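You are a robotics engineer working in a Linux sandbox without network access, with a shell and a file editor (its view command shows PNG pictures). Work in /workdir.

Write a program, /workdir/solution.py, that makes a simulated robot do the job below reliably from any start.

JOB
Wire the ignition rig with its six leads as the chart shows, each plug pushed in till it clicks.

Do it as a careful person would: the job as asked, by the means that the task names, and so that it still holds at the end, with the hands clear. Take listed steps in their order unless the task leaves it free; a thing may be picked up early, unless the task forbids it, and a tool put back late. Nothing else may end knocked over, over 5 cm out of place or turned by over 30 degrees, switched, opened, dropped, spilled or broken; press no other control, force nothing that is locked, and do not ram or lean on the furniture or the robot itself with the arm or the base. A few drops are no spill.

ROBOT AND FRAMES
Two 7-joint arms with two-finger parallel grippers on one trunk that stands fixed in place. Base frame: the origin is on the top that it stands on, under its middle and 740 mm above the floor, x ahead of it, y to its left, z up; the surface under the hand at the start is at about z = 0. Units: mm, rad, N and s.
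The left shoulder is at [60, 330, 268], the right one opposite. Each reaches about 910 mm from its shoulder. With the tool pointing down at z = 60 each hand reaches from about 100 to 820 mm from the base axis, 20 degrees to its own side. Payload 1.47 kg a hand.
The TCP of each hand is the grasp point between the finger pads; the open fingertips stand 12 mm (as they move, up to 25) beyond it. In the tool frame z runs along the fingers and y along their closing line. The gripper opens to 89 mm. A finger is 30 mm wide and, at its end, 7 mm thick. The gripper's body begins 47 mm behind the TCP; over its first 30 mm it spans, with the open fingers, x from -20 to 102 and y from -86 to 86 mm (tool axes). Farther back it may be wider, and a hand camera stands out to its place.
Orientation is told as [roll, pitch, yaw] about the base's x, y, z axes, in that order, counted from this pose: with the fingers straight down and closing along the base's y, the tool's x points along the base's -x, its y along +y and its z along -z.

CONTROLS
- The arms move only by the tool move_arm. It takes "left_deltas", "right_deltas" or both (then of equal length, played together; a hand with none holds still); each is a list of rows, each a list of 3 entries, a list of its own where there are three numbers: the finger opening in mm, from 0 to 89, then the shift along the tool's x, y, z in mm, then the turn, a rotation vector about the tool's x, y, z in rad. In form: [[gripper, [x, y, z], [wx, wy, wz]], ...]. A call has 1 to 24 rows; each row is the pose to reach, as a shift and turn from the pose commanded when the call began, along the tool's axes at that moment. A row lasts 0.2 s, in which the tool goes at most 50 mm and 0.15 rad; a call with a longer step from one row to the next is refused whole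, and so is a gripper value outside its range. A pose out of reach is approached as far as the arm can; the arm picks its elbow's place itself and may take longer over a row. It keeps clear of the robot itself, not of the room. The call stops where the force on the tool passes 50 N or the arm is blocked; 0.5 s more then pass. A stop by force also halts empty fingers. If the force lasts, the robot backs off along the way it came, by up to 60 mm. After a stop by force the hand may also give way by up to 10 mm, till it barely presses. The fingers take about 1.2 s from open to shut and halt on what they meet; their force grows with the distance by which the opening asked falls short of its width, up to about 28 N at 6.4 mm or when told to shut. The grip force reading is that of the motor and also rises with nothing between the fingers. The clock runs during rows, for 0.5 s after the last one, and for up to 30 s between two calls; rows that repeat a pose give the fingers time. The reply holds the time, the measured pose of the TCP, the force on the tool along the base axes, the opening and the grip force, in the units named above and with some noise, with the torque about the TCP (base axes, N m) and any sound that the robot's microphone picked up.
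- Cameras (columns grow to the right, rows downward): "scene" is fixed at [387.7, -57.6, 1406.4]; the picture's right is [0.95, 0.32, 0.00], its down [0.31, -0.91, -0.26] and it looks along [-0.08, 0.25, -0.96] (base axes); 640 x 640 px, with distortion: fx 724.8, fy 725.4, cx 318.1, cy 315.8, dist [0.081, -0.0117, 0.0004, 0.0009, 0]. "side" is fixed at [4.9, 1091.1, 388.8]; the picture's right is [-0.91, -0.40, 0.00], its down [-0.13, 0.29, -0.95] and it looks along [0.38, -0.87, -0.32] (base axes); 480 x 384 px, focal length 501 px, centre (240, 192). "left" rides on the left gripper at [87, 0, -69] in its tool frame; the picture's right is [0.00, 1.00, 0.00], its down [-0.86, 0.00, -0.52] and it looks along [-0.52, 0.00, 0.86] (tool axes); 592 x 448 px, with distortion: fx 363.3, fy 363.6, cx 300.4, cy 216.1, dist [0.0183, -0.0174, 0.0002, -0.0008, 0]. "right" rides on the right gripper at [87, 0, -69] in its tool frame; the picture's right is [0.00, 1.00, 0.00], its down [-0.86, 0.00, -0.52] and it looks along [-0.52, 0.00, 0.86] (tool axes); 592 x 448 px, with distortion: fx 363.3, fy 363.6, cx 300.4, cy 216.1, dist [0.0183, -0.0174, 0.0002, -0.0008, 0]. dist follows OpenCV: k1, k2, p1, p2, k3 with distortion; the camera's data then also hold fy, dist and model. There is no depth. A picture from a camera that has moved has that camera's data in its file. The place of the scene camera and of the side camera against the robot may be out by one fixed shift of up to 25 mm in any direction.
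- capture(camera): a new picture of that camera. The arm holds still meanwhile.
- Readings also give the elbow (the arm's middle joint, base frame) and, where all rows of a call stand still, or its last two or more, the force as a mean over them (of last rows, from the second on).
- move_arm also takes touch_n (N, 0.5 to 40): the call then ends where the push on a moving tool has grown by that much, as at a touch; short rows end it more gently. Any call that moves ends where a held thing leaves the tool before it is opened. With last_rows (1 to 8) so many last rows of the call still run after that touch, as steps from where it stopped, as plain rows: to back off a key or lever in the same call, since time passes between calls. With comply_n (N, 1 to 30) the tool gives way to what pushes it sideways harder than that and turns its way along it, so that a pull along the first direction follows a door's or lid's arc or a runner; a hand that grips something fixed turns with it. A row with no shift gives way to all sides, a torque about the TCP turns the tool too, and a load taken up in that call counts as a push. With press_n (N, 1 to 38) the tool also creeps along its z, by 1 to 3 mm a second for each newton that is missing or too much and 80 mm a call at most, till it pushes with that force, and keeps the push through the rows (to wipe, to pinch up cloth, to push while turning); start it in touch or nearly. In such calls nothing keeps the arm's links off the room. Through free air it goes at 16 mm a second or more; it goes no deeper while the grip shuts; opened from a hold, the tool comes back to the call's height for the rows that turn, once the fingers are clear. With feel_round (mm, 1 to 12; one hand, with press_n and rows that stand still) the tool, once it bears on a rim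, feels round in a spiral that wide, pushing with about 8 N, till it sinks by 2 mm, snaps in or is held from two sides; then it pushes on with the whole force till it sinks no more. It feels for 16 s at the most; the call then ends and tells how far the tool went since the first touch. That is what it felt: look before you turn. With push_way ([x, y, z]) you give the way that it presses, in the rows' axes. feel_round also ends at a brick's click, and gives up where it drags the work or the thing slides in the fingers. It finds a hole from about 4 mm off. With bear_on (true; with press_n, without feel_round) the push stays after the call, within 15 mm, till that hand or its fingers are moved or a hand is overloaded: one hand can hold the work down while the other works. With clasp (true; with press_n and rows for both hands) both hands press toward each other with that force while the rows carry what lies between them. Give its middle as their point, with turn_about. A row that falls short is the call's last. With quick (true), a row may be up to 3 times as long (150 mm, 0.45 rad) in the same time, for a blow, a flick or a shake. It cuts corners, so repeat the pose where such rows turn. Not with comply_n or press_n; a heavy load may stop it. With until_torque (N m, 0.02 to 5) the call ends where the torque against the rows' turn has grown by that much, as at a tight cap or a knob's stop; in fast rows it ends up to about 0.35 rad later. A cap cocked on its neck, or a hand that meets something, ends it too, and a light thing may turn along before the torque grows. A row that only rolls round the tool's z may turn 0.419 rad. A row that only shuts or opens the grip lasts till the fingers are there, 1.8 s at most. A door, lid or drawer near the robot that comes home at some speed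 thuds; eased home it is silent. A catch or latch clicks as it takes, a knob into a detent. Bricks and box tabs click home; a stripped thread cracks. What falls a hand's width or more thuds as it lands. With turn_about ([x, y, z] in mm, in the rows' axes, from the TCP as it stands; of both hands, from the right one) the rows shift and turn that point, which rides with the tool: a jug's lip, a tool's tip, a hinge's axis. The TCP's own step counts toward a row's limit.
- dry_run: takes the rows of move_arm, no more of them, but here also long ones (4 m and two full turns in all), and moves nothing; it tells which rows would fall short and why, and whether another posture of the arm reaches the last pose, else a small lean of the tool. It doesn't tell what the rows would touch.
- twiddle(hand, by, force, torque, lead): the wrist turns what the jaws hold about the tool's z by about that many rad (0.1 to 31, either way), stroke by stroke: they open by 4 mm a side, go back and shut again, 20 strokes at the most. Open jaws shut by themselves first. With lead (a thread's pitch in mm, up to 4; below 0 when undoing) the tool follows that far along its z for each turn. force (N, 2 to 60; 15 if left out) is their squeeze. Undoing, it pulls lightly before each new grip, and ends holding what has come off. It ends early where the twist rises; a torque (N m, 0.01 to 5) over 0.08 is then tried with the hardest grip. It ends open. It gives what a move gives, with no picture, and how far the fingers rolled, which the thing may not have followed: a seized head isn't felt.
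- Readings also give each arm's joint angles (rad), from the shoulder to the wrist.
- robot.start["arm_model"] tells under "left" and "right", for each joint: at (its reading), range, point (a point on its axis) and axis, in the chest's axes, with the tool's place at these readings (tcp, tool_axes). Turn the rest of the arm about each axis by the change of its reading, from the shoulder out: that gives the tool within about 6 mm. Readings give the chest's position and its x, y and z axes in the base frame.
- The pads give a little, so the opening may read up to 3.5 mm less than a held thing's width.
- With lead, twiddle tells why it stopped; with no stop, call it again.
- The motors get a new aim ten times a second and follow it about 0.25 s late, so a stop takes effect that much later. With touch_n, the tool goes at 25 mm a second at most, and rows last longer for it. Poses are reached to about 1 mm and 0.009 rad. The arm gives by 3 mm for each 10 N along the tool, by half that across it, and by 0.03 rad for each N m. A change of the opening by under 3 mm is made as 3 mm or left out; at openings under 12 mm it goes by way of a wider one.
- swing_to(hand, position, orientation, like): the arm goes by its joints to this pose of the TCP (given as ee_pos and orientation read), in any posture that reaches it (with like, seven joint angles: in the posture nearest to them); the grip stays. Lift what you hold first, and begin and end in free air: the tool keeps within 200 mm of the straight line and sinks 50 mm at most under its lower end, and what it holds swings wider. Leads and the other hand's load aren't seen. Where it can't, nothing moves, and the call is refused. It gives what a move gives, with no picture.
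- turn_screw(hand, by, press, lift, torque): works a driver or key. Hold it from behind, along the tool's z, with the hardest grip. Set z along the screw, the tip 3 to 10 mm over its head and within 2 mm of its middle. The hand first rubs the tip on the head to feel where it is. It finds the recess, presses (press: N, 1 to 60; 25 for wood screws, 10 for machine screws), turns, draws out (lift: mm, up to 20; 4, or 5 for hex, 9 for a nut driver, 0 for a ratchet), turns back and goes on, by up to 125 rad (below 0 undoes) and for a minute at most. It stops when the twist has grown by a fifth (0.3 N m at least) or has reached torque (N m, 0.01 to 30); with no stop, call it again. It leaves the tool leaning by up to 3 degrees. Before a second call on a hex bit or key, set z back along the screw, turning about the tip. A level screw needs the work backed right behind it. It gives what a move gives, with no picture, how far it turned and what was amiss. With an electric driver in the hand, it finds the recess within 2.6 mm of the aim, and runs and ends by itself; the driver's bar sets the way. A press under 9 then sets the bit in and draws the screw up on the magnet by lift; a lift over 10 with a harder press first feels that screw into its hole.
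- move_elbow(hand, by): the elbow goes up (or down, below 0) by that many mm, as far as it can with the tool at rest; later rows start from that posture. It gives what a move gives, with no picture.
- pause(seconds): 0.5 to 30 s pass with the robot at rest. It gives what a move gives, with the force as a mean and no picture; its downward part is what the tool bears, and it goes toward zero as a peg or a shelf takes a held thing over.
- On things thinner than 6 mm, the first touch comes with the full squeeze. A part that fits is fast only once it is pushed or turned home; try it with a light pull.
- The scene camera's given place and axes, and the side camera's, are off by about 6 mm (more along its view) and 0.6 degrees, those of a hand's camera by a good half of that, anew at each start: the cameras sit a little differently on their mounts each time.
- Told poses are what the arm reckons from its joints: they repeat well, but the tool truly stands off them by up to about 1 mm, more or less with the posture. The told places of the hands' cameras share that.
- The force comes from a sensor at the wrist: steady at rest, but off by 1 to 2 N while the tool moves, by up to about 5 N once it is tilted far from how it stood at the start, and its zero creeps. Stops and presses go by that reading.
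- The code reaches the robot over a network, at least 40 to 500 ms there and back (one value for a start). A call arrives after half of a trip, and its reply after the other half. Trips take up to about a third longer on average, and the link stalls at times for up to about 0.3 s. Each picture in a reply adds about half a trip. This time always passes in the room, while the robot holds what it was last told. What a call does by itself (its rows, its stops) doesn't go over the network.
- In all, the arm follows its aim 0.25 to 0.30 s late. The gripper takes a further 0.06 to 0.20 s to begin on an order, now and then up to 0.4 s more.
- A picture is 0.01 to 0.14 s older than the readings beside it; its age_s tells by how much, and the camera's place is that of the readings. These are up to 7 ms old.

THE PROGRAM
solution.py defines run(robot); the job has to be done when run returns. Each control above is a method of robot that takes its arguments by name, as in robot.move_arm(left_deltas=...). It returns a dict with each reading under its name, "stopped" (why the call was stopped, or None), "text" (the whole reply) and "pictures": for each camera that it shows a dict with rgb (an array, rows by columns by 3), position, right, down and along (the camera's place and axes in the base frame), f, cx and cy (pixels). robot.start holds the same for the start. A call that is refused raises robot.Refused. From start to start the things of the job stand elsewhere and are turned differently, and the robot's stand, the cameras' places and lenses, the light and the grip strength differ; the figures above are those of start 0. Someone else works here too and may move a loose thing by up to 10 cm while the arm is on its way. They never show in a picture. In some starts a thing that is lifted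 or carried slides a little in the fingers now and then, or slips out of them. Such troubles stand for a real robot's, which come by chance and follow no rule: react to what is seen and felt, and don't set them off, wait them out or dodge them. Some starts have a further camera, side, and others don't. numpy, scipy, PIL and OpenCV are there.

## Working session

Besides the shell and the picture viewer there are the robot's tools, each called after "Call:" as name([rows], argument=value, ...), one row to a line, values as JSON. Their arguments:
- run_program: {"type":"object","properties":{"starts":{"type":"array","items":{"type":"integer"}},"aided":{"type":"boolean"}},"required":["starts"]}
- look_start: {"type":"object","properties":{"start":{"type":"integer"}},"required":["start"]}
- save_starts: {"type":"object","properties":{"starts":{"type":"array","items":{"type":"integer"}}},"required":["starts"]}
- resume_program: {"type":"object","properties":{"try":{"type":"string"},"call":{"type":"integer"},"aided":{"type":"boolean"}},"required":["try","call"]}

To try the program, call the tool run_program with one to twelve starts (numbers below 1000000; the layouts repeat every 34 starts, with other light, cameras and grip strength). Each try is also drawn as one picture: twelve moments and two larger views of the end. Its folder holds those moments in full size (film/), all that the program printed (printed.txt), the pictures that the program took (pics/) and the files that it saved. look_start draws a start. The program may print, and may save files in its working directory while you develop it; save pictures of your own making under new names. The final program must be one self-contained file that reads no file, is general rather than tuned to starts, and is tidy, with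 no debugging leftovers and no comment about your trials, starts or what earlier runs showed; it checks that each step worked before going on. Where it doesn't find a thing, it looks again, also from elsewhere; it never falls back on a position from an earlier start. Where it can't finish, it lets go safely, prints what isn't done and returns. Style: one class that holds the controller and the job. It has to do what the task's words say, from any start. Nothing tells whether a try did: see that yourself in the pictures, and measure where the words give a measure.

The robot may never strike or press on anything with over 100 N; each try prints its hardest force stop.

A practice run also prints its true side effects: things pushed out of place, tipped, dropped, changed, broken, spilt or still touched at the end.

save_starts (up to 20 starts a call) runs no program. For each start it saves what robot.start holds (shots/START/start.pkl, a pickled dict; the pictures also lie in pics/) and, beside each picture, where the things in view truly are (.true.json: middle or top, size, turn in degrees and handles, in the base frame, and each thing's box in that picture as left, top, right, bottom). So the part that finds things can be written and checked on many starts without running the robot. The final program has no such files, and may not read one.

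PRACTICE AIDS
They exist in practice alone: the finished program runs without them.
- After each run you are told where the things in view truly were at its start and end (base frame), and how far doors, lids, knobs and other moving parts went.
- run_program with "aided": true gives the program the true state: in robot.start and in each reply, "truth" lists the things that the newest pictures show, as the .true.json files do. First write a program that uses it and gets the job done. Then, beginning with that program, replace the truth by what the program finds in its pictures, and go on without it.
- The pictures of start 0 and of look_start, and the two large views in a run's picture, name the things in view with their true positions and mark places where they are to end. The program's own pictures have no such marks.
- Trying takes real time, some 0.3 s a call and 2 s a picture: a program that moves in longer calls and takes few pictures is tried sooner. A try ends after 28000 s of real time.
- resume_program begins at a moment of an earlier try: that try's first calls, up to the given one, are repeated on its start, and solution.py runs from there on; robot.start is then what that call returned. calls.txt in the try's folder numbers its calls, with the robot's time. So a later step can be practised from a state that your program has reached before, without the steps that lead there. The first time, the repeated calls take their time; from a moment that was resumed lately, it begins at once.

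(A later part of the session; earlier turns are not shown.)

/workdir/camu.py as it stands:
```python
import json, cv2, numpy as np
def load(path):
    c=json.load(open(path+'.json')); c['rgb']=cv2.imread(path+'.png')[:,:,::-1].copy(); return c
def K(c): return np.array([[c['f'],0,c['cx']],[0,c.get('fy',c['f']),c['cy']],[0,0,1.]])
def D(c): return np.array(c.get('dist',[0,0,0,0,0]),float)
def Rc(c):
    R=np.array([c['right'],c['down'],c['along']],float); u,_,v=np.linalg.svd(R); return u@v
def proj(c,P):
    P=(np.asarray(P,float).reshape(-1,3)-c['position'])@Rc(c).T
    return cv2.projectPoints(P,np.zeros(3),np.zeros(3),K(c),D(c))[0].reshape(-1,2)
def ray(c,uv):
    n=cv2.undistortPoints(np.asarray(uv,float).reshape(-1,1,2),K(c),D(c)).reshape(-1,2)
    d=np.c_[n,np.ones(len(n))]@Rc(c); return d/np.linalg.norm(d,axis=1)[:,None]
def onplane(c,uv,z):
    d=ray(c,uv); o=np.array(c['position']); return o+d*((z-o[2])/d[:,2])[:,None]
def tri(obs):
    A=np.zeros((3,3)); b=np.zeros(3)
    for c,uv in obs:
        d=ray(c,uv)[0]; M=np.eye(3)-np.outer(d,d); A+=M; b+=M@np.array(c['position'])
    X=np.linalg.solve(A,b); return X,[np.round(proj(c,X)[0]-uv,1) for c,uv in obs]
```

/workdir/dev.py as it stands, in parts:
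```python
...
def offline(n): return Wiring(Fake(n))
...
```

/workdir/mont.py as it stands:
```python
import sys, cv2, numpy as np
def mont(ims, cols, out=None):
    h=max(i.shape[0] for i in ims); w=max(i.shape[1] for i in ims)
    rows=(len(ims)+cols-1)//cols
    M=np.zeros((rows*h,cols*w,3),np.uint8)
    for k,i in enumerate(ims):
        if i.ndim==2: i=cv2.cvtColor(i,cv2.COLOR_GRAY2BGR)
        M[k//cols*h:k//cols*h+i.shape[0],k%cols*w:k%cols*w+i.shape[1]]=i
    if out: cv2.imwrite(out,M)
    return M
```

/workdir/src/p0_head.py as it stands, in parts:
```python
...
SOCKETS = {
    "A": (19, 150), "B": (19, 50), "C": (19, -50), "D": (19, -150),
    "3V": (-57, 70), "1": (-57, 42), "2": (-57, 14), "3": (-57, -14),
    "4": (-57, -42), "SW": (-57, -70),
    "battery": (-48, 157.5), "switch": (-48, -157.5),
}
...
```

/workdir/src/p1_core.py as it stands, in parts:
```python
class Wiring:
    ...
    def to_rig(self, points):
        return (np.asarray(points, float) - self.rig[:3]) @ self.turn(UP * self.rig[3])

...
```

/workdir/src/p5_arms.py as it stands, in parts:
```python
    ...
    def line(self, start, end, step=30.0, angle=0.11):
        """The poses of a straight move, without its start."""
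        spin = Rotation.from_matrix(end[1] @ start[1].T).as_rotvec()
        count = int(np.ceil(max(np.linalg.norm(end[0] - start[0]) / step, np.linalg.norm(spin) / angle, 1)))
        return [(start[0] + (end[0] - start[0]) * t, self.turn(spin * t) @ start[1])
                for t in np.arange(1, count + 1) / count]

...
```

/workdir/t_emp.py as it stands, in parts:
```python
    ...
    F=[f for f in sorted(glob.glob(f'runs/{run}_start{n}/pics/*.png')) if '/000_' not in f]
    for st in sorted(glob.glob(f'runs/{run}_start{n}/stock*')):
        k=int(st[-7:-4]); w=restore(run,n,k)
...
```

```bash
cd /workdir; sed -n 100,178p runs/012_start36/printed.txt | cut -c1-330; echo ======; sed -n 92,210p runs/012_start46/printed.txt | cut -c1-300
```

```text
 216.3    refined [330.41 249.88  -0.55  -0.24] [ 3.88  0.86  0.64  2.59 -7.42 -2.88]
 216.3    seated B [-0.12 -0.27  0.28] 0.84 3 0
 216.3    seated 1 [-0.11  0.11  0.56] 0.88 3 0
 216.3    plug orange [ 84.8 312.9   7.1] az -85 pitch -0 support 0.90
 216.3    plug orange [126.6 316.6   7.1] az -85 pitch -0 support 0.89
 216.3    cord [array([-147.,  231.,    7.]), array([-109.,  249.,    7.])] score 0.91 top 7
 216.3    cord [array([-57.,  42.,  41.]), array([19., 50., 41.])] score 0.69 top 107
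 216.3 look left [170. 260.   0.] cost 0.6
 227.7    refined [330.41 249.9   -0.52  -0.22] [ 3.89  0.84  0.61  2.52 -7.42 -2.9 ]
 227.7    seated B [-0.13  0.24  0.48] 1.00 1 0
 227.7    plug orange [126.8 316.7   7. ] az -85 pitch 0 support 0.92
 227.7    plug orange [ 84.9 313.1   7. ] az -85 pitch 0 support 0.91
 227.7    cord [array([ 85., 313.,   7.]), array([127., 317.,   7.])] score 0.91 top 8
 227.7    cord [array([-147.,  231.,    7.]), array([-109.,  249.,    7.])] score 0.91 top 7
 227.7    cord [array([-57.,  42.,  41.]), array([19., 50., 41.])] score 0.69 top 107
 227.7 plan left orange [127. 317.   7.] to A slant 35 lean 0 twist 160 back 22 height 127 cost 3.0 (hold 0.5)
 250.2    swing left [-0.94  0.8  -0.01  1.35  0.58  1.79 -2.55] off [-0.02 -0.    0.03  0.   -0.02 -0.01  0.01] 
 253.5    seen 45 [ 0.23 -0.    0.31] [ 0.   -0.11] support 0.91 2 pic 41
 256.0    seen 14 [ 0.06 -0.    0.05] [0.   0.06] support 0.93 3 pic 42
 259.1    at plug [-0.08 -0.5   0.16] [-0.5  0.4  0.2]
 260.6    width 12.8 27.6
 272.4    in hand [-0.63 -0.15  0.61] 0.82 [-0.59 -1.02  0.56] [-2. -0.] 0.88 13.2 pic 43
 274.4    in hand [-0.06 -0.02  0.32] 0.74 [-0.11 -0.68  0.29] [-2. -0.] 0.75 13.2 pic 44
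 274.4    circling [7 7 7 7 7 7 7 7 7 7 7 7 7 7 7 7 7 7 7 7 7 7 7 7]
 287.4    in hand [-0.02 -0.03  0.45] 0.72 [ 0.01 -1.75  0.31] [-3. -0.] 0.74 13.2 pic 45
 287.4    socket [-0.11 -0.05  0.11] 9
 287.4    circling [7 7 7 7 7 7 7 7 7]
 296.8    stop: ['stopped in row 13 (left hand): the force'] [-0.7  1.2 -1.8] [0.14 0.84 7.38] [-1.01  0.08  0.44  2.44  0.41  1.12  0.47]
 296.8    probe (0, 0) depth 5.7 [ 2.1   0.31 -0.39]
 297.7    press 7.4 [-2.6  1.6  0. ]
 298.6    press 6.3 [-0.5  1.5  2.8]
 299.5    press 5.1 [-1.4  0.   4.6]
 300.4    press 4.6 [-1.1  0.7  6.7]
 301.2    press 4.0 [-1.5  0.6  9.4]
 302.1    press 3.3 [-2.2 -0.2 12.6]
 303.1    press 3.0 [-2.8 -0.3 14.1]
 304.0    press 1.5 [-1.5 -1.9 15.8]
 305.1    press 1.1 [-1.  -1.4 18.3]
 306.0    press 0.4 [-1.8 -1.7 21.4]
 306.9    AGAIN False
 310.0    in hand [-0.17 -0.02 -0.02] 0.75 [-0.24 -0.35 -0.03] [-2. -1.] 0.77 12.8 pic 46
 311.1    in hand [-0.19 -0.1   0.  ] 0.77 [-0.2  -0.67 -0.02] [-2. -0.] 0.77 12.8 pic 47
 311.1    circling [7 7 7 7 7 7 7 7 7 7 7 7 7 7 7 7 7 7 7 7 7 7 7 7]
 325.6    in hand [-0.11 -0.16  0.14] 0.79 [-0.08 -1.58  0.08] [-3. -1.] 0.82 12.8 pic 48
 325.6    socket [-0.25 -0.05  0.15] 9
 325.6    circling [7 7 7 7 7 7 7 7 7]
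 334.9    stop: ['stopped in row 9 (left hand): the force '] [-0.4  0.6  0.5] [ 0.76 -0.3  11.34] [-0.92  0.08  0.35  2.44  0.41  1.15  0.48]
 334.9    probe (0, 0) depth 1.6 [-0.3  -0.02  0.32]
 335.8    press 1.3 [0.7 0.6 2.7]
 336.7    press -1.2 [-0.8  0.9  3.3]
 337.6    press 8.4 [-1.7  1.8  4.8]
 338.5    press 6.2 [0.  1.  2.9]
 339.4    press 5.2 [0.4 0.9 3.4]
 340.3    press 4.2 [-0.1  0.6  6.8]
 341.2    press 3.5 [-0.5  0.3  9. ]
 342.1    press 3.1 [-1.5 -0.1 11.9]
 343.0    press 2.4 [-1.9 -0.6 13.8]
 343.8    press 1.1 [-2.1 -0.5 13.7]
 344.7    press 0.7 [-2.9 -0.8 17.2]
 345.6    press -0.1 [-2.7 -0.1 19.8]
 346.5    rise [0.23 0.03 2.87] 0.76 1 pic 49 []
 351.4    shoulder width 8.0 [0.2 0.  0. ]
 355.3    stop: ['stopped in row 14 (left hand): the force'] [-1.1  0.5  2.1] [ 0.15 -0.23  2.76] [-0.89  0.    0.35  2.47  0.45  1.19  0.49]
 355.3    shoulder at 2.8 8.0 [-0.4 -0.2  1.9]
 356.2    press 5.6 [-0.2 -0.1  5.5]
 357.1    press 5.5 [-1.2 -1.2  8.9]
 358.0    press 5.3 [-1.7 -1.  11.8]
 358.9    press 4.5 [-3.  -1.7 16.8]
 359.8    press 4.0 [-1.9 -2.1 19.5]
 360.7    press 3.8 [-3.2 -2.2 22.6]
 361.6    press 3.7 [-4.5 -2.6 26.7]
 363.0    heard snap
 363.0    ODD STOP ['stops so far: 1, the hardest at 50 N', 'stopped in row 1 (left hand): the force on the tool passed its limit at 50 N (the readings are from after the stop); the commanded pose is now the measured one'] [-1.3 -0.1  4.6] [ 1.81  1.91 10.4 ] [-0.89  0.01  0.34  2.47  0.45  1.18  0.48]
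 363.0    press 4.2 [-0.6 -0.8  4.4]
 363.0    shoulder end 1.2 8.0 [-0.6 -0.8  4.4]
 363.9 RESULT A True 8.0
 373.7 look left [ 53. 233.  27.] cost 0.4
 375.9    swing left [-0.29 -0.52  0.48  2.46 -0.44  1.26  1.85] off [-0. -0. -0. -0. -0.  0.  0.] 
 381.8    refined [330.39 249.89  -0.5   -0.17] [ 3.87  0.83  0.6   2.55 -7.38 -2.94]
======
 203.7    swing left [-0.67 -0.25 -0.29  1.77 -0.27  1.75 -0.9 ] off [ 0.  0.  0. -0. -0. -0.  0.] 
 206.6    swing left [-0.67  1.02  0.02  0.86  0.32  1.98 -2.68] off [-0.02 -0.01  0.04  0.01 -0.03 -0.01  0.01] 
 210.0    seen 45 [0.62 0.   0.07] [0.   0.03] support 0.93 2 pic 32
 212.2    seen 14 [ 0.08 -0.   -0.11] [-0.   -0.04] support 0.93 3 pic 33
 215.3    at plug [0.27 0.18 0.17] [-0.2 -1.3  0.9]
 216.8    width 12.9 27.8
 225.9    in hand [-0.42  0.12  0.69] 0.66 [-0.45  1.27  0.67] [0. 0.] 0.67 12.9 pic 34
 227.2    in hand [-0.34  0.07  0.53] 0.69 [-0.4   0.38  0.53] [-1.  0.] 0.69 12.9 pic 35
 227.2    circling [7 7 7 7 7 7 7 7 7 7 7 7 7 7 7 7 7 7 7 7 7 7 7 7]
 240.0    in hand [-0.38 -0.01  0.58] 0.62 [-0.43 -0.82  0.64] [-1.  0.] 0.61 12.9 pic 36
 240.0    socket [-0.08 -0.09  0.48] 8
 240.0    circling [7 7 7 7 7 7 7 7 7]
 249.3    stop: ['stopped in row 13 (left hand): the force'] [ 1.8  1.8 -2.9] [0.08 0.89 7.21] [-0.74 -0.31  1.09  2.82 -0.75  0.78 -0.77]
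 249.3    probe (0, 0) depth 5.7 [ 2.3  -1.02 -0.88]
 250.2    press 7.2 [0.8 2.6 2.8]
 251.1    press 5.4 [-0.3  1.   3. ]
 252.0    press 4.7 [-1.2  0.4  4.8]
 252.9    press 3.8 [-1.9  0.4  8.2]
 253.8    press 3.0 [-2.8  0.5 10.9]
 254.7    press 2.7 [-2.3  0.1 12.9]
 255.6    press 1.8 [-3.2 -0.3 15.4]
 256.5    press 0.0 [-1.8  2.4 15.1]
 257.4    press -0.2 [-2.7  0.7 19.1]
 258.3    rise [-0.23 -0.07  1.66] 0.60 1 pic 37 []
 263.3    shoulder width 8.1 [0. 0. 0.]
 266.8    shoulder at 2.0 8.1 [-1.1  0.6  5.4]
 267.7    press 4.9 [-1.5  0.7  9.7]
 268.6    press 4.8 [-2.5  0.7 13. ]
 269.5    press 4.1 [-2.7  0.3 17.2]
 270.4    heard snap
 270.4    press 3.1 [-2.4  0.4 16.8]
 270.4    shoulder end 0.1 8.4 [-2.4  0.4 16.8]
 271.2    ODD STOP ['stops so far: 1, the hardest at 50 N', 'stopped in row 1 (left hand): the force on the tool passed its limit at 50 N (the readings are from after the stop); the commanded pose is now the measured one'] [-1.6  1.4  4.6] [-0.4  0.3  0.8] [-0.69 -0.36  1.01  2.83 -0.73  0.81 -0.83]
 272.9    rise [-0.04 -0.13  1.95] 0.92 1 pic 38 []
 276.5    AGAIN True
 279.6    heard pop
 279.6    in hand [-0.72  0.03  0.8 ] 0.62 [-0.92 -0.21  0.82] [-3.  1.] 0.64 13.2 pic 39
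 280.7    in hand [-1.06 -0.04  0.51] 0.65 [-1.22 -0.2   0.52] [-2.  0.] 0.69 13.2 pic 40
 280.7    circling [7 7 7 7 7 7 7 7 7 7 7 7 7 7 7 7 7 7 7 7 7 7 7 7]
 295.1    in hand [-0.85 -0.05  0.88] 0.65 [-1.01 -1.57  0.93] [-3.  1.] 0.66 13.2 pic 41
 295.1    socket [-0.08 -0.03  0.44] 7
 295.1    circling [6 7 6 7 7 7 7 7 6]
 304.8    stop: ['stops so far: 1, the hardest at 50 N', 'stopped in row 13 (left hand): the force'] [ 1.2  1.1 -3.2] [-0.42  0.21  6.51] [-0.73 -0.31  1.08  2.83 -0.76  0.77 -0.75]
 304.8    probe (0, 0) depth 6.5 [ 2.9  -0.08 -0.6 ]
 305.8    press 6.1 [-1.9  0.3  2.5]
 306.7    press 5.1 [-1.6  0.3  3.5]
 307.6    press 4.6 [-2.1  0.4  5.4]
 308.5    press 3.7 [-2.8  0.5  8.9]
 309.4    press 2.9 [-3.7  0.4 11.7]
 310.3    press 2.2 [-2.   2.1 13.9]
 311.2    press 0.7 [-3.6  0.6 14.8]
 312.1    press 0.3 [-2.7  0.2 16.2]
 313.0    press -0.1 [-2.6  1.8 21.6]
 313.9    AGAIN False
 317.0    in hand [-1.05  0.01  0.72] 0.64 [-1.19 -0.45  0.77] [-3.  1.] 0.66 13.2 pic 42
 318.1    in hand [-1.1   0.05  1.1 ] 0.65 [-1.21 -0.22  1.17] [-2.  1.] 0.65 13.2 pic 43
 318.1    circling [7 7 7 7 7 7 7 7 7 7 7 7 7 7 7 7 7 7 7 7 7 7 7 7]
 338.7    in hand [-1.03 -0.17  1.12] 0.65 [-1.3  -2.87  1.17] [-5.  1.] 0.66 13.2 pic 44
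 338.7    socket [-0.12 -0.06  0.38] 8
 338.7    circling [4 5 4 7 7 7 7 6 4]
 349.9    stop: ['stops so far: 1, the hardest at 50 N', 'stopped in row 14 (left hand): the force'] [ 1.5  1.9 -3.1] [0.32 0.69 6.85] [-0.72 -0.28  1.06  2.82 -0.77  0.79 -0.76]
 349.9    probe (0, 0) depth 6.3 [ 2.5  -1.19 -0.65]
 350.8    press 6.6 [-2.9 -0.1  2.2]
 351.7    press 5.6 [-0.9  1.7  2.9]
 352.6    press 4.8 [-2.3 -0.1  5.2]
 353.5    press 4.1 [-3.2  0.2  8.2]
 354.4    press 3.5 [-4.6  0.5 12.1]
 355.3    press 2.9 [-2.8  2.1 14.1]
 356.2    press 2.4 [-4.9  0.1 18.2]
 357.1    press 0.9 [-2.6  1.8 16.7]
 358.0    press -0.2 [-3.8  0.1 20.6]
 358.9    rise [-0.05 -0.08  1.88] 0.58 1 pic 45 []
 363.8    shoulder width 8.1 [ 0.   0.2 -0.2]
 367.3    shoulder at 2.6 8.4 [-1.3  0.4  5.9]
 368.2    press 5.5 [-1.7  0.3  9.2]
 369.8    press 4.6 [-3.2  0.2 13.7]
 372.1    ODD STOP ['stops so far: 1, the hardest at 50 N', 'stopped in row 1 (left hand): the held thing left the tool; the commanded pose is now the measured one'] [-1.7  1.5  6.9] [ 1.38 -1.62  7.94] [-0.66 -0.35  0.97  2.82 -0.73  0.82 -0.83]
 372.1    press 6.4 [-2.4  0.7  7.5]
 372.9    press 6.3 [-2.8  1.5 10.8]
 373.9    press 5.6 [-3.   0.7 13.7]
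 374.8    press 4.8 [-4.5  0.4 16.8]
 375.7    press 4.7 [-5.3  0.2 20.2]
 376.6    press 4.6 [-5.8  0.2 26.1]
 377.4    press 4.4 [-5.4  1.8 28.5]
 377.4    shoulder end 1.4 7.2 [-5.4  1.8 28.5]
 380.3    rise [-0.41 -0.01  2.98] 0.93 1 pic 46 []
 384.1    AGAIN False
 387.2    in hand [-0.64 -0.06  0.49] 0.37 [-3.17 -0.18  0.52] [-1.  0.] 0.66 13.2 pic 47
 388.3    in hand [-0.91 -0.04  0.69] 0.37 [-3.12  0.41  0.61] [0. 0.] 0.65 13.2 pic 48
 388.3    circling [7 7 7 7 7 7 7 7 7 7 7 7 7 7 7 7 7 7 5 7 7 7 7 7]
 415.0    in hand [-0.49  0.01  0.58] 0.26 [-3.42 -0.54  0.71] [0. 0.] 0.64 13.2 pic 49
 415.0    SLID
 415.0    socket [ 0.03 -0.13  0.44] 7
 415.0    circling [3 4 3 7 7 7 7 4 3]
 426.9    stop: ['stops so far: 1, the hardest at 50 N', 'stopped in row 11 (left hand): the force'] [ 0.6  0.7 -3.2] [-0.18  0.16  7.06] [-0.7  -0.27  1.04  2.82 -0.81  0.8  -0.7 ]
 426.9    probe (0, 0) depth 6.0 [ 2.4  -0.1   0.01]
 427.8    press 7.0 [-1.4 -0.2  3. ]
 428.7    press 5.9 [-1.3  0.5  3. ]
 429.6    press 4.9 [-2.3  0.5  5.3]
 430.5    press 4.1 [-3.4  0.3  8. ]
 431.4    press 3.4 [-2.9  0.  10.7]
 432.3    press 3.0 [-2.7 -0.2 12.6]
 433.2    press 2.4 [-2.7  1.8 14.5]
 434.1    press 1.2 [-2.6  0.2 14.3]
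 435.0    press 0.3 [-2.5  2.2 19.3]
 435.9    press 0.1 [-4.1  0.5 21.7]
 436.7    rise [-0.43 -0.04  1.94] 0.59 1 pic 50 []
 442.4    shoulder width 8.1 [-0.2  0.2  0. ]
 445.9    shoulder at 1.8 8.1 [-0.8  0.5  2.9]
 446.8    press 4.6 [-1.4  0.3  8.6]
 447.7    press 4.5 [-2.3  0.5 12.1]
 448.7    press 4.2 [-2.2  0.5 14.5]
 449.6    heard snap
 449.6    press 3.3 [-2.7  0.6 16.8]
 449.6    shoulder end 0.3 8.4 [-2.7  0.6 16.8]
 451.8    rise [-0.29 -0.03  2.68] 0.92 1 pic 51 []
 451.8 RESULT A True 19.2
 460.9 look left [112. 202.  27.] cost 0.3
 469.4    refined [330.16 249.96  -0.47  -0.84] [-1.46 -0.6  -4.57 -2.98 -2.76 -3.04]
```

```bash
cd /workdir; cat shot.py; python shot.py 012_start36 44 45 48 49 50 51; cp v/shot.png v/a.png; python shot.py 012_start46 35 36 38 44 46 51; cp v/shot.png v/b.png
```

```text
import sys,glob,cv2,numpy as np
run=sys.argv[1]
fs=sorted((f for f in glob.glob(f'/workdir/runs/{run}/pics/*.png') if not f.split('/')[-1].startswith('000')),key=lambda f:int(f.split('/')[-1].split('_')[0]))
ims=[]
for k in sys.argv[2:]:
    im=cv2.imread(fs[int(k)-1]); cv2.putText(im,k+' '+fs[int(k)-1].split('/')[-1],(5,20),0,0.6,(0,255,255),2); ims.append(im)
while len(ims)%3: ims.append(ims[0]*0)
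cv2.imwrite('/workdir/v/shot.png',np.vstack([np.hstack(ims[i:i+3]) for i in range(0,len(ims),3)]))
```

View /workdir/v/a.png

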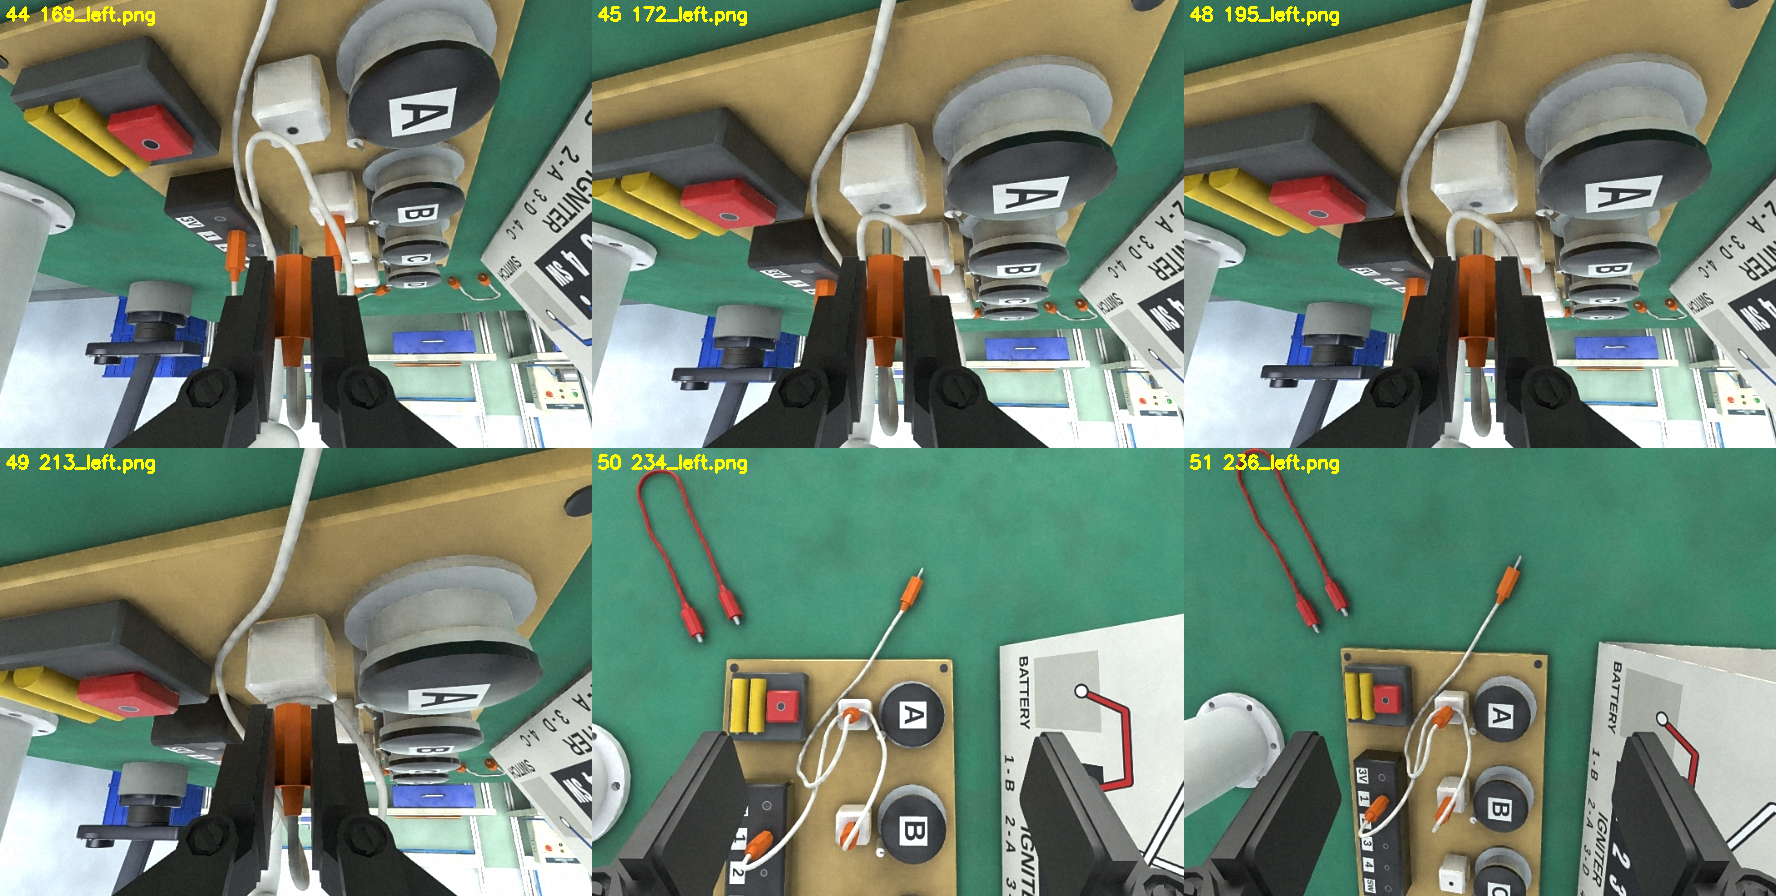

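View /workdir/v/b.png

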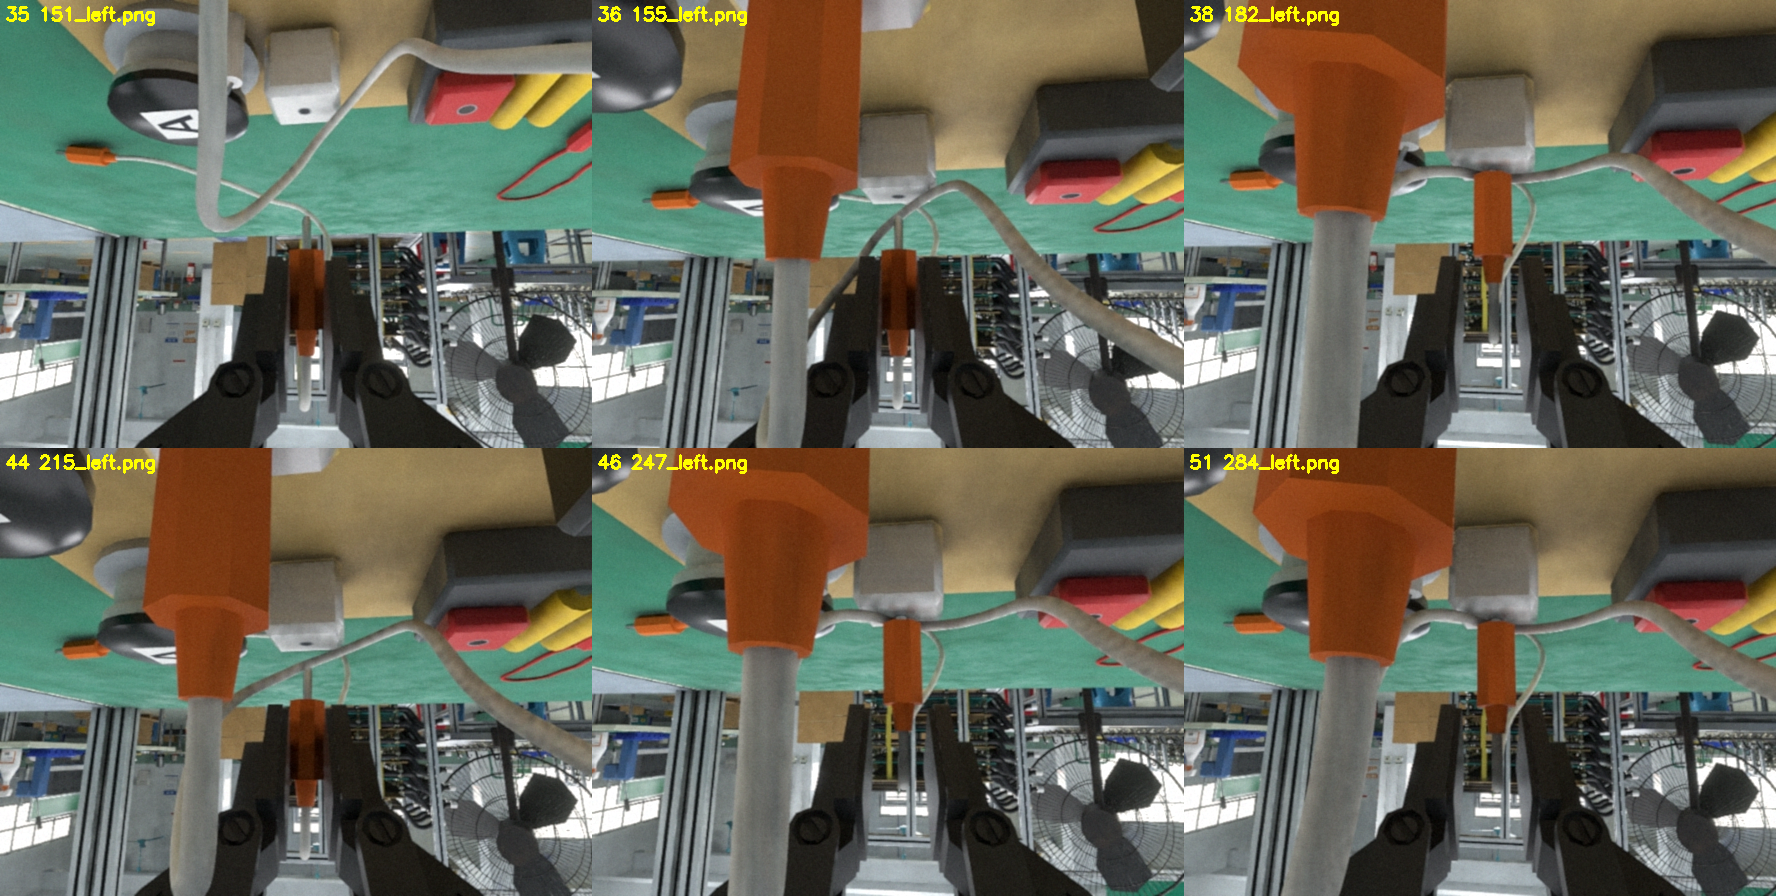

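```bash
cd /workdir; cat dev.py | head -70; python -c "import matplotlib; print(matplotlib.__version__)"; cat src_run_resume.py; cat exp_resume.py
```

```text
import glob,pickle,json,time,sys,re,numpy as np,cv2
from camu import load
from mont import mont
def source(): return ''.join(open(f).read() for f in sorted(glob.glob('/workdir/src/p*.py')))
exec(compile(source(),'src_all','exec'))
class Fake:
    class Refused(Exception): pass
    def __init__(s,n): s.start=pickle.load(open(f'/workdir/shots/{n}/start.pkl','rb'))
def offline(n): return Wiring(Fake(n))
def pics(w,run,cam='*'):
    out={}
    for f in sorted(glob.glob(f'/workdir/runs/{run}/pics/*_{cam}.png')):
        k=f.split('/')[-1][:-4]; out[k]=w.make_view(k.split('_')[1],load(f[:-4]))
    return out
np.set_printoptions(precision=2,suppress=True,linewidth=200)
def restore(run,n,k):
    w=offline(n); d=pickle.load(open(f'/workdir/runs/{run}_start{n}/stock_{k:03d}.pkl','rb'))
    w.rig,w.mount,w.chart,w.loose,w.seated,w.cords,J=d[:7]
    w.parked={h:w.parking(h) for h in HANDS}
    w.state=dict(w.state)
    for h in HANDS: w.state[h+'_joint angles']=J[h]
    w.active=max(HANDS,key=lambda h:abs(J[h]-w.parked[h])[:6].max())
    return w
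def desc(w,p): return '%s %s az %.0f pitch %.0f'%(p.colour,w.to_rig(p.front).round(),(np.degrees(np.arctan2(p.axis[1],p.axis[0])-w.rig[3])+180)%360-180,np.degrees(np.arcsin(-p.axis[2])))
_restore=restore
def restore(run,n,k):
    w=_restore(run,n,k); d=pickle.load(open(f'/workdir/runs/{run}_start{n}/stock_{k:03d}.pkl','rb'))
    w.circuit={a:b for p in (('B','1'),('A','2'),('D','3'),('C','4'),('battery','3V'),('switch','SW')) for a,b in (p,p[::-1])}
    if len(d)>7: w.failures=d[8]
    if len(d)>9: w.spent=d[9]
    for p in w.loose:
        if not hasattr(p,'tail'):
            p.tail=p.front-(BOOT_END+6*np.arange(24))[:,None]*p.axis
            for c in w.cords:
                if w.holds(c.ends,p): p.tail=(c.points if c.ends[0] is p else c.points[::-1])[:24]
    return w
def pdesc(w,x): return '%s %s slant %.0f lean %.0f back %.0f twist %.0f to %s cost %.1f'%(x.hand,w.to_rig(x.plug.front).round(),np.degrees(x.hold.slant),np.degrees(np.arcsin(x.hold.frame[2,2])),x.hold.back,np.degrees(x.twist),x.goal.socket or desc(w,Item(colour='',front=x.goal.front,axis=x.goal.axis)),x.cost)
def files(run,n): return sorted((f for f in glob.glob(f'/workdir/runs/{run}_start{n}/pics/*.png') if '/000_' not in f),key=lambda f:int(f.split('/')[-1].split('_')[0]))
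def views_at(w,run,n,k,c=3): return [w.make_view(f[:-4].split('_')[-1],load(f[:-4])) for f in files(run,n)[k-c:k]]


def run(robot):
    if robot.start["time"] > 1:
        exec(open('/workdir/exp_resume.py').read(), globals())
        return experiment(robot)
    Wiring(robot).work()
import pickle,os,glob
def revive(robot,run,n,k):
    class R:
        start=pickle.load(open(f'/workdir/shots/{n}/start.pkl','rb'))
        def __getattr__(s,a): return getattr(robot,a)
    w=Wiring(R()); d=pickle.load(open(f'/workdir/runs/{run}_start{n}/stock_{k:03d}.pkl','rb'))
    w.rig,w.mount,w.chart,w.loose,w.seated,w.cords,J,w.circuit=d[:8]
    w.parked={h:w.parking(h) for h in HANDS}
    w.state=robot.pause(seconds=0.5); w.aim={h:w.pose(h) for h in HANDS}
    return w
def experiment(robot):
    n=int(os.getcwd().split('start')[-1].split('_')[0].split('/')[0])
    k,hand={15:(177,'right'),0:(153,'left')}[n]
    ks=[int(f[-7:-4]) for f in glob.glob(f'/workdir/runs/010_start{n}/stock*')]
    w=revive(robot,'010',n,max(x for x in ks if x<=k)); w.opening[hand]=LEAVE_OPEN; w.active=hand
    p0,tool=w.aim[hand]; print('tool',tool.round(2).tolist(),p0)
    w.move(hand,(p0-30*tool[:,2],tool),step=10,touch_n=6)
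    f0,t0=w.force(hand),np.array(w.state[hand+'_wrist_torque'])
    for i in range(45):
        w.shift(hand,4*UP); f=w.force(hand)-f0; t=np.array(w.state[hand+'_wrist_torque'])-t0
        if np.linalg.norm(f)>1: w.note(w.pose(hand)[0][2],'F',f@tool,'T',t@tool*1000,'point',(np.cross(f,t*1000)/(f@f))@tool)
        if np.linalg.norm(f)>3.5: break
    for c in (hand,'scene'): w.capture(c)
    w.move(hand,(p0-30*tool[:,2],tool),(p0,tool),step=10,touch_n=6)
    w.withdraw(hand); w.note('end',w.pose(hand)[0],w.heard)
    for c in (hand,'scene'): w.capture(c)Traceback (most recent call last):
  File "<string>", line 1, in <module>
    import matplotlib; print(matplotlib.__version__)
    ^^^^^^^^^^^^^^^^^
ModuleNotFoundError: No module named 'matplotlib'
```

Call:
save_starts(starts=[36,42,43,46,47,49,50,51,53,54,56,58])

```text
shots/36: start.pkl, pics/000_scene.true.json, pics/000_right.true.json, pics/000_left.true.json, pics/000_side.true.json
shots/42: start.pkl, pics/000_scene.true.json, pics/000_right.true.json, pics/000_left.true.json, pics/000_side.true.json
shots/43: start.pkl, pics/000_scene.true.json, pics/000_right.true.json, pics/000_left.true.json, pics/000_side.true.json
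shots/46: start.pkl, pics/000_scene.true.json, pics/000_right.true.json, pics/000_left.true.json, pics/000_side.true.json
shots/47: start.pkl, pics/000_scene.true.json, pics/000_right.true.json, pics/000_left.true.json, pics/000_side.true.json
shots/49: start.pkl, pics/000_scene.true.json, pics/000_right.true.json, pics/000_left.true.json, pics/000_side.true.json
shots/50: start.pkl, pics/000_scene.true.json, pics/000_right.true.json, pics/000_left.true.json, pics/000_side.true.json
shots/51: start.pkl, pics/000_scene.true.json, pics/000_right.true.json, pics/000_left.true.json, pics/000_side.true.json
shots/53: start.pkl, pics/000_scene.true.json, pics/000_right.true.json, pics/000_left.true.json, pics/000_side.true.json
shots/54: start.pkl, pics/000_scene.true.json, pics/000_right.true.json, pics/000_left.true.json, pics/000_side.true.json
shots/56: start.pkl, pics/000_scene.true.json, pics/000_right.true.json, pics/000_left.true.json, pics/000_side.true.json
shots/58: start.pkl, pics/000_scene.true.json, pics/000_right.true.json, pics/000_left.true.json, pics/000_side.true.json
```

```bash
cd /workdir; cat > t_loops.py <<'E'
from dev import *
run=sys.argv[1]; starts=[int(a) for a in sys.argv[2:]]
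S=0.75
def cell(w,title):
    im=np.full((240,390,3),255,np.uint8)
    P=lambda p:(int(195-p[1]*S),int(110-p[0]*S))
    cv2.rectangle(im,P((-114,-204)),P((114,204)),(200,200,200))
    cv2.rectangle(im,P((-89,-86)),P((-39,86)),(200,200,200))
    for k,(x,y) in SOCKETS.items():
        cv2.circle(im,P((x,y)),5,(0,0,0),-1 if k in w.seated else 1)
        if k in 'ABCD': cv2.circle(im,P((73,y)),26,(200,200,200))
    for c in w.cords:
        p=w.to_rig(c.points)
        for a,b in zip(p,p[1:]):
            z=a[2]; col=(160,160,160) if z<35 else (0,0,255) if z<60 else (0,160,255) if z<85 else (0,180,0) if z<120 else (255,0,0)
            cv2.line(im,P(a),P(b),col,2)
    cv2.putText(im,title,(3,14),0,0.45,(0,0,0),1)
    return im
rows=[]
for n in starts:
    ks=sorted(int(f[-7:-4]) for f in glob.glob(f'runs/{run}_start{n}/stock*'))
    last={}
    for k in ks:
        d=pickle.load(open(f'runs/{run}_start{n}/stock_{k:03d}.pkl','rb')); last[len(d[4])]=k
    row=[]
    for m in (2,4,6,8,12):
        if m in last:
            w=offline(n); d=pickle.load(open(f'runs/{run}_start{n}/stock_{last[m]:03d}.pkl','rb')); w.rig,_,_,w.loose,w.seated,w.cords=d[:6]
            row.append(cell(w,f'{n} seated {m} stock {last[m]}'))
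        else: row.append(np.zeros((240,390,3),np.uint8))
    rows.append(np.hstack(row))
cv2.imwrite('v/loops.png',np.vstack(rows))
E
python t_loops.py 012 36 42 43 46 49 50; cp v/loops.png v/a.png;  python t_loops.py 012 51 53 54 56 58 47; cp v/loops.png v/b.png
```

```text
(no output)
```

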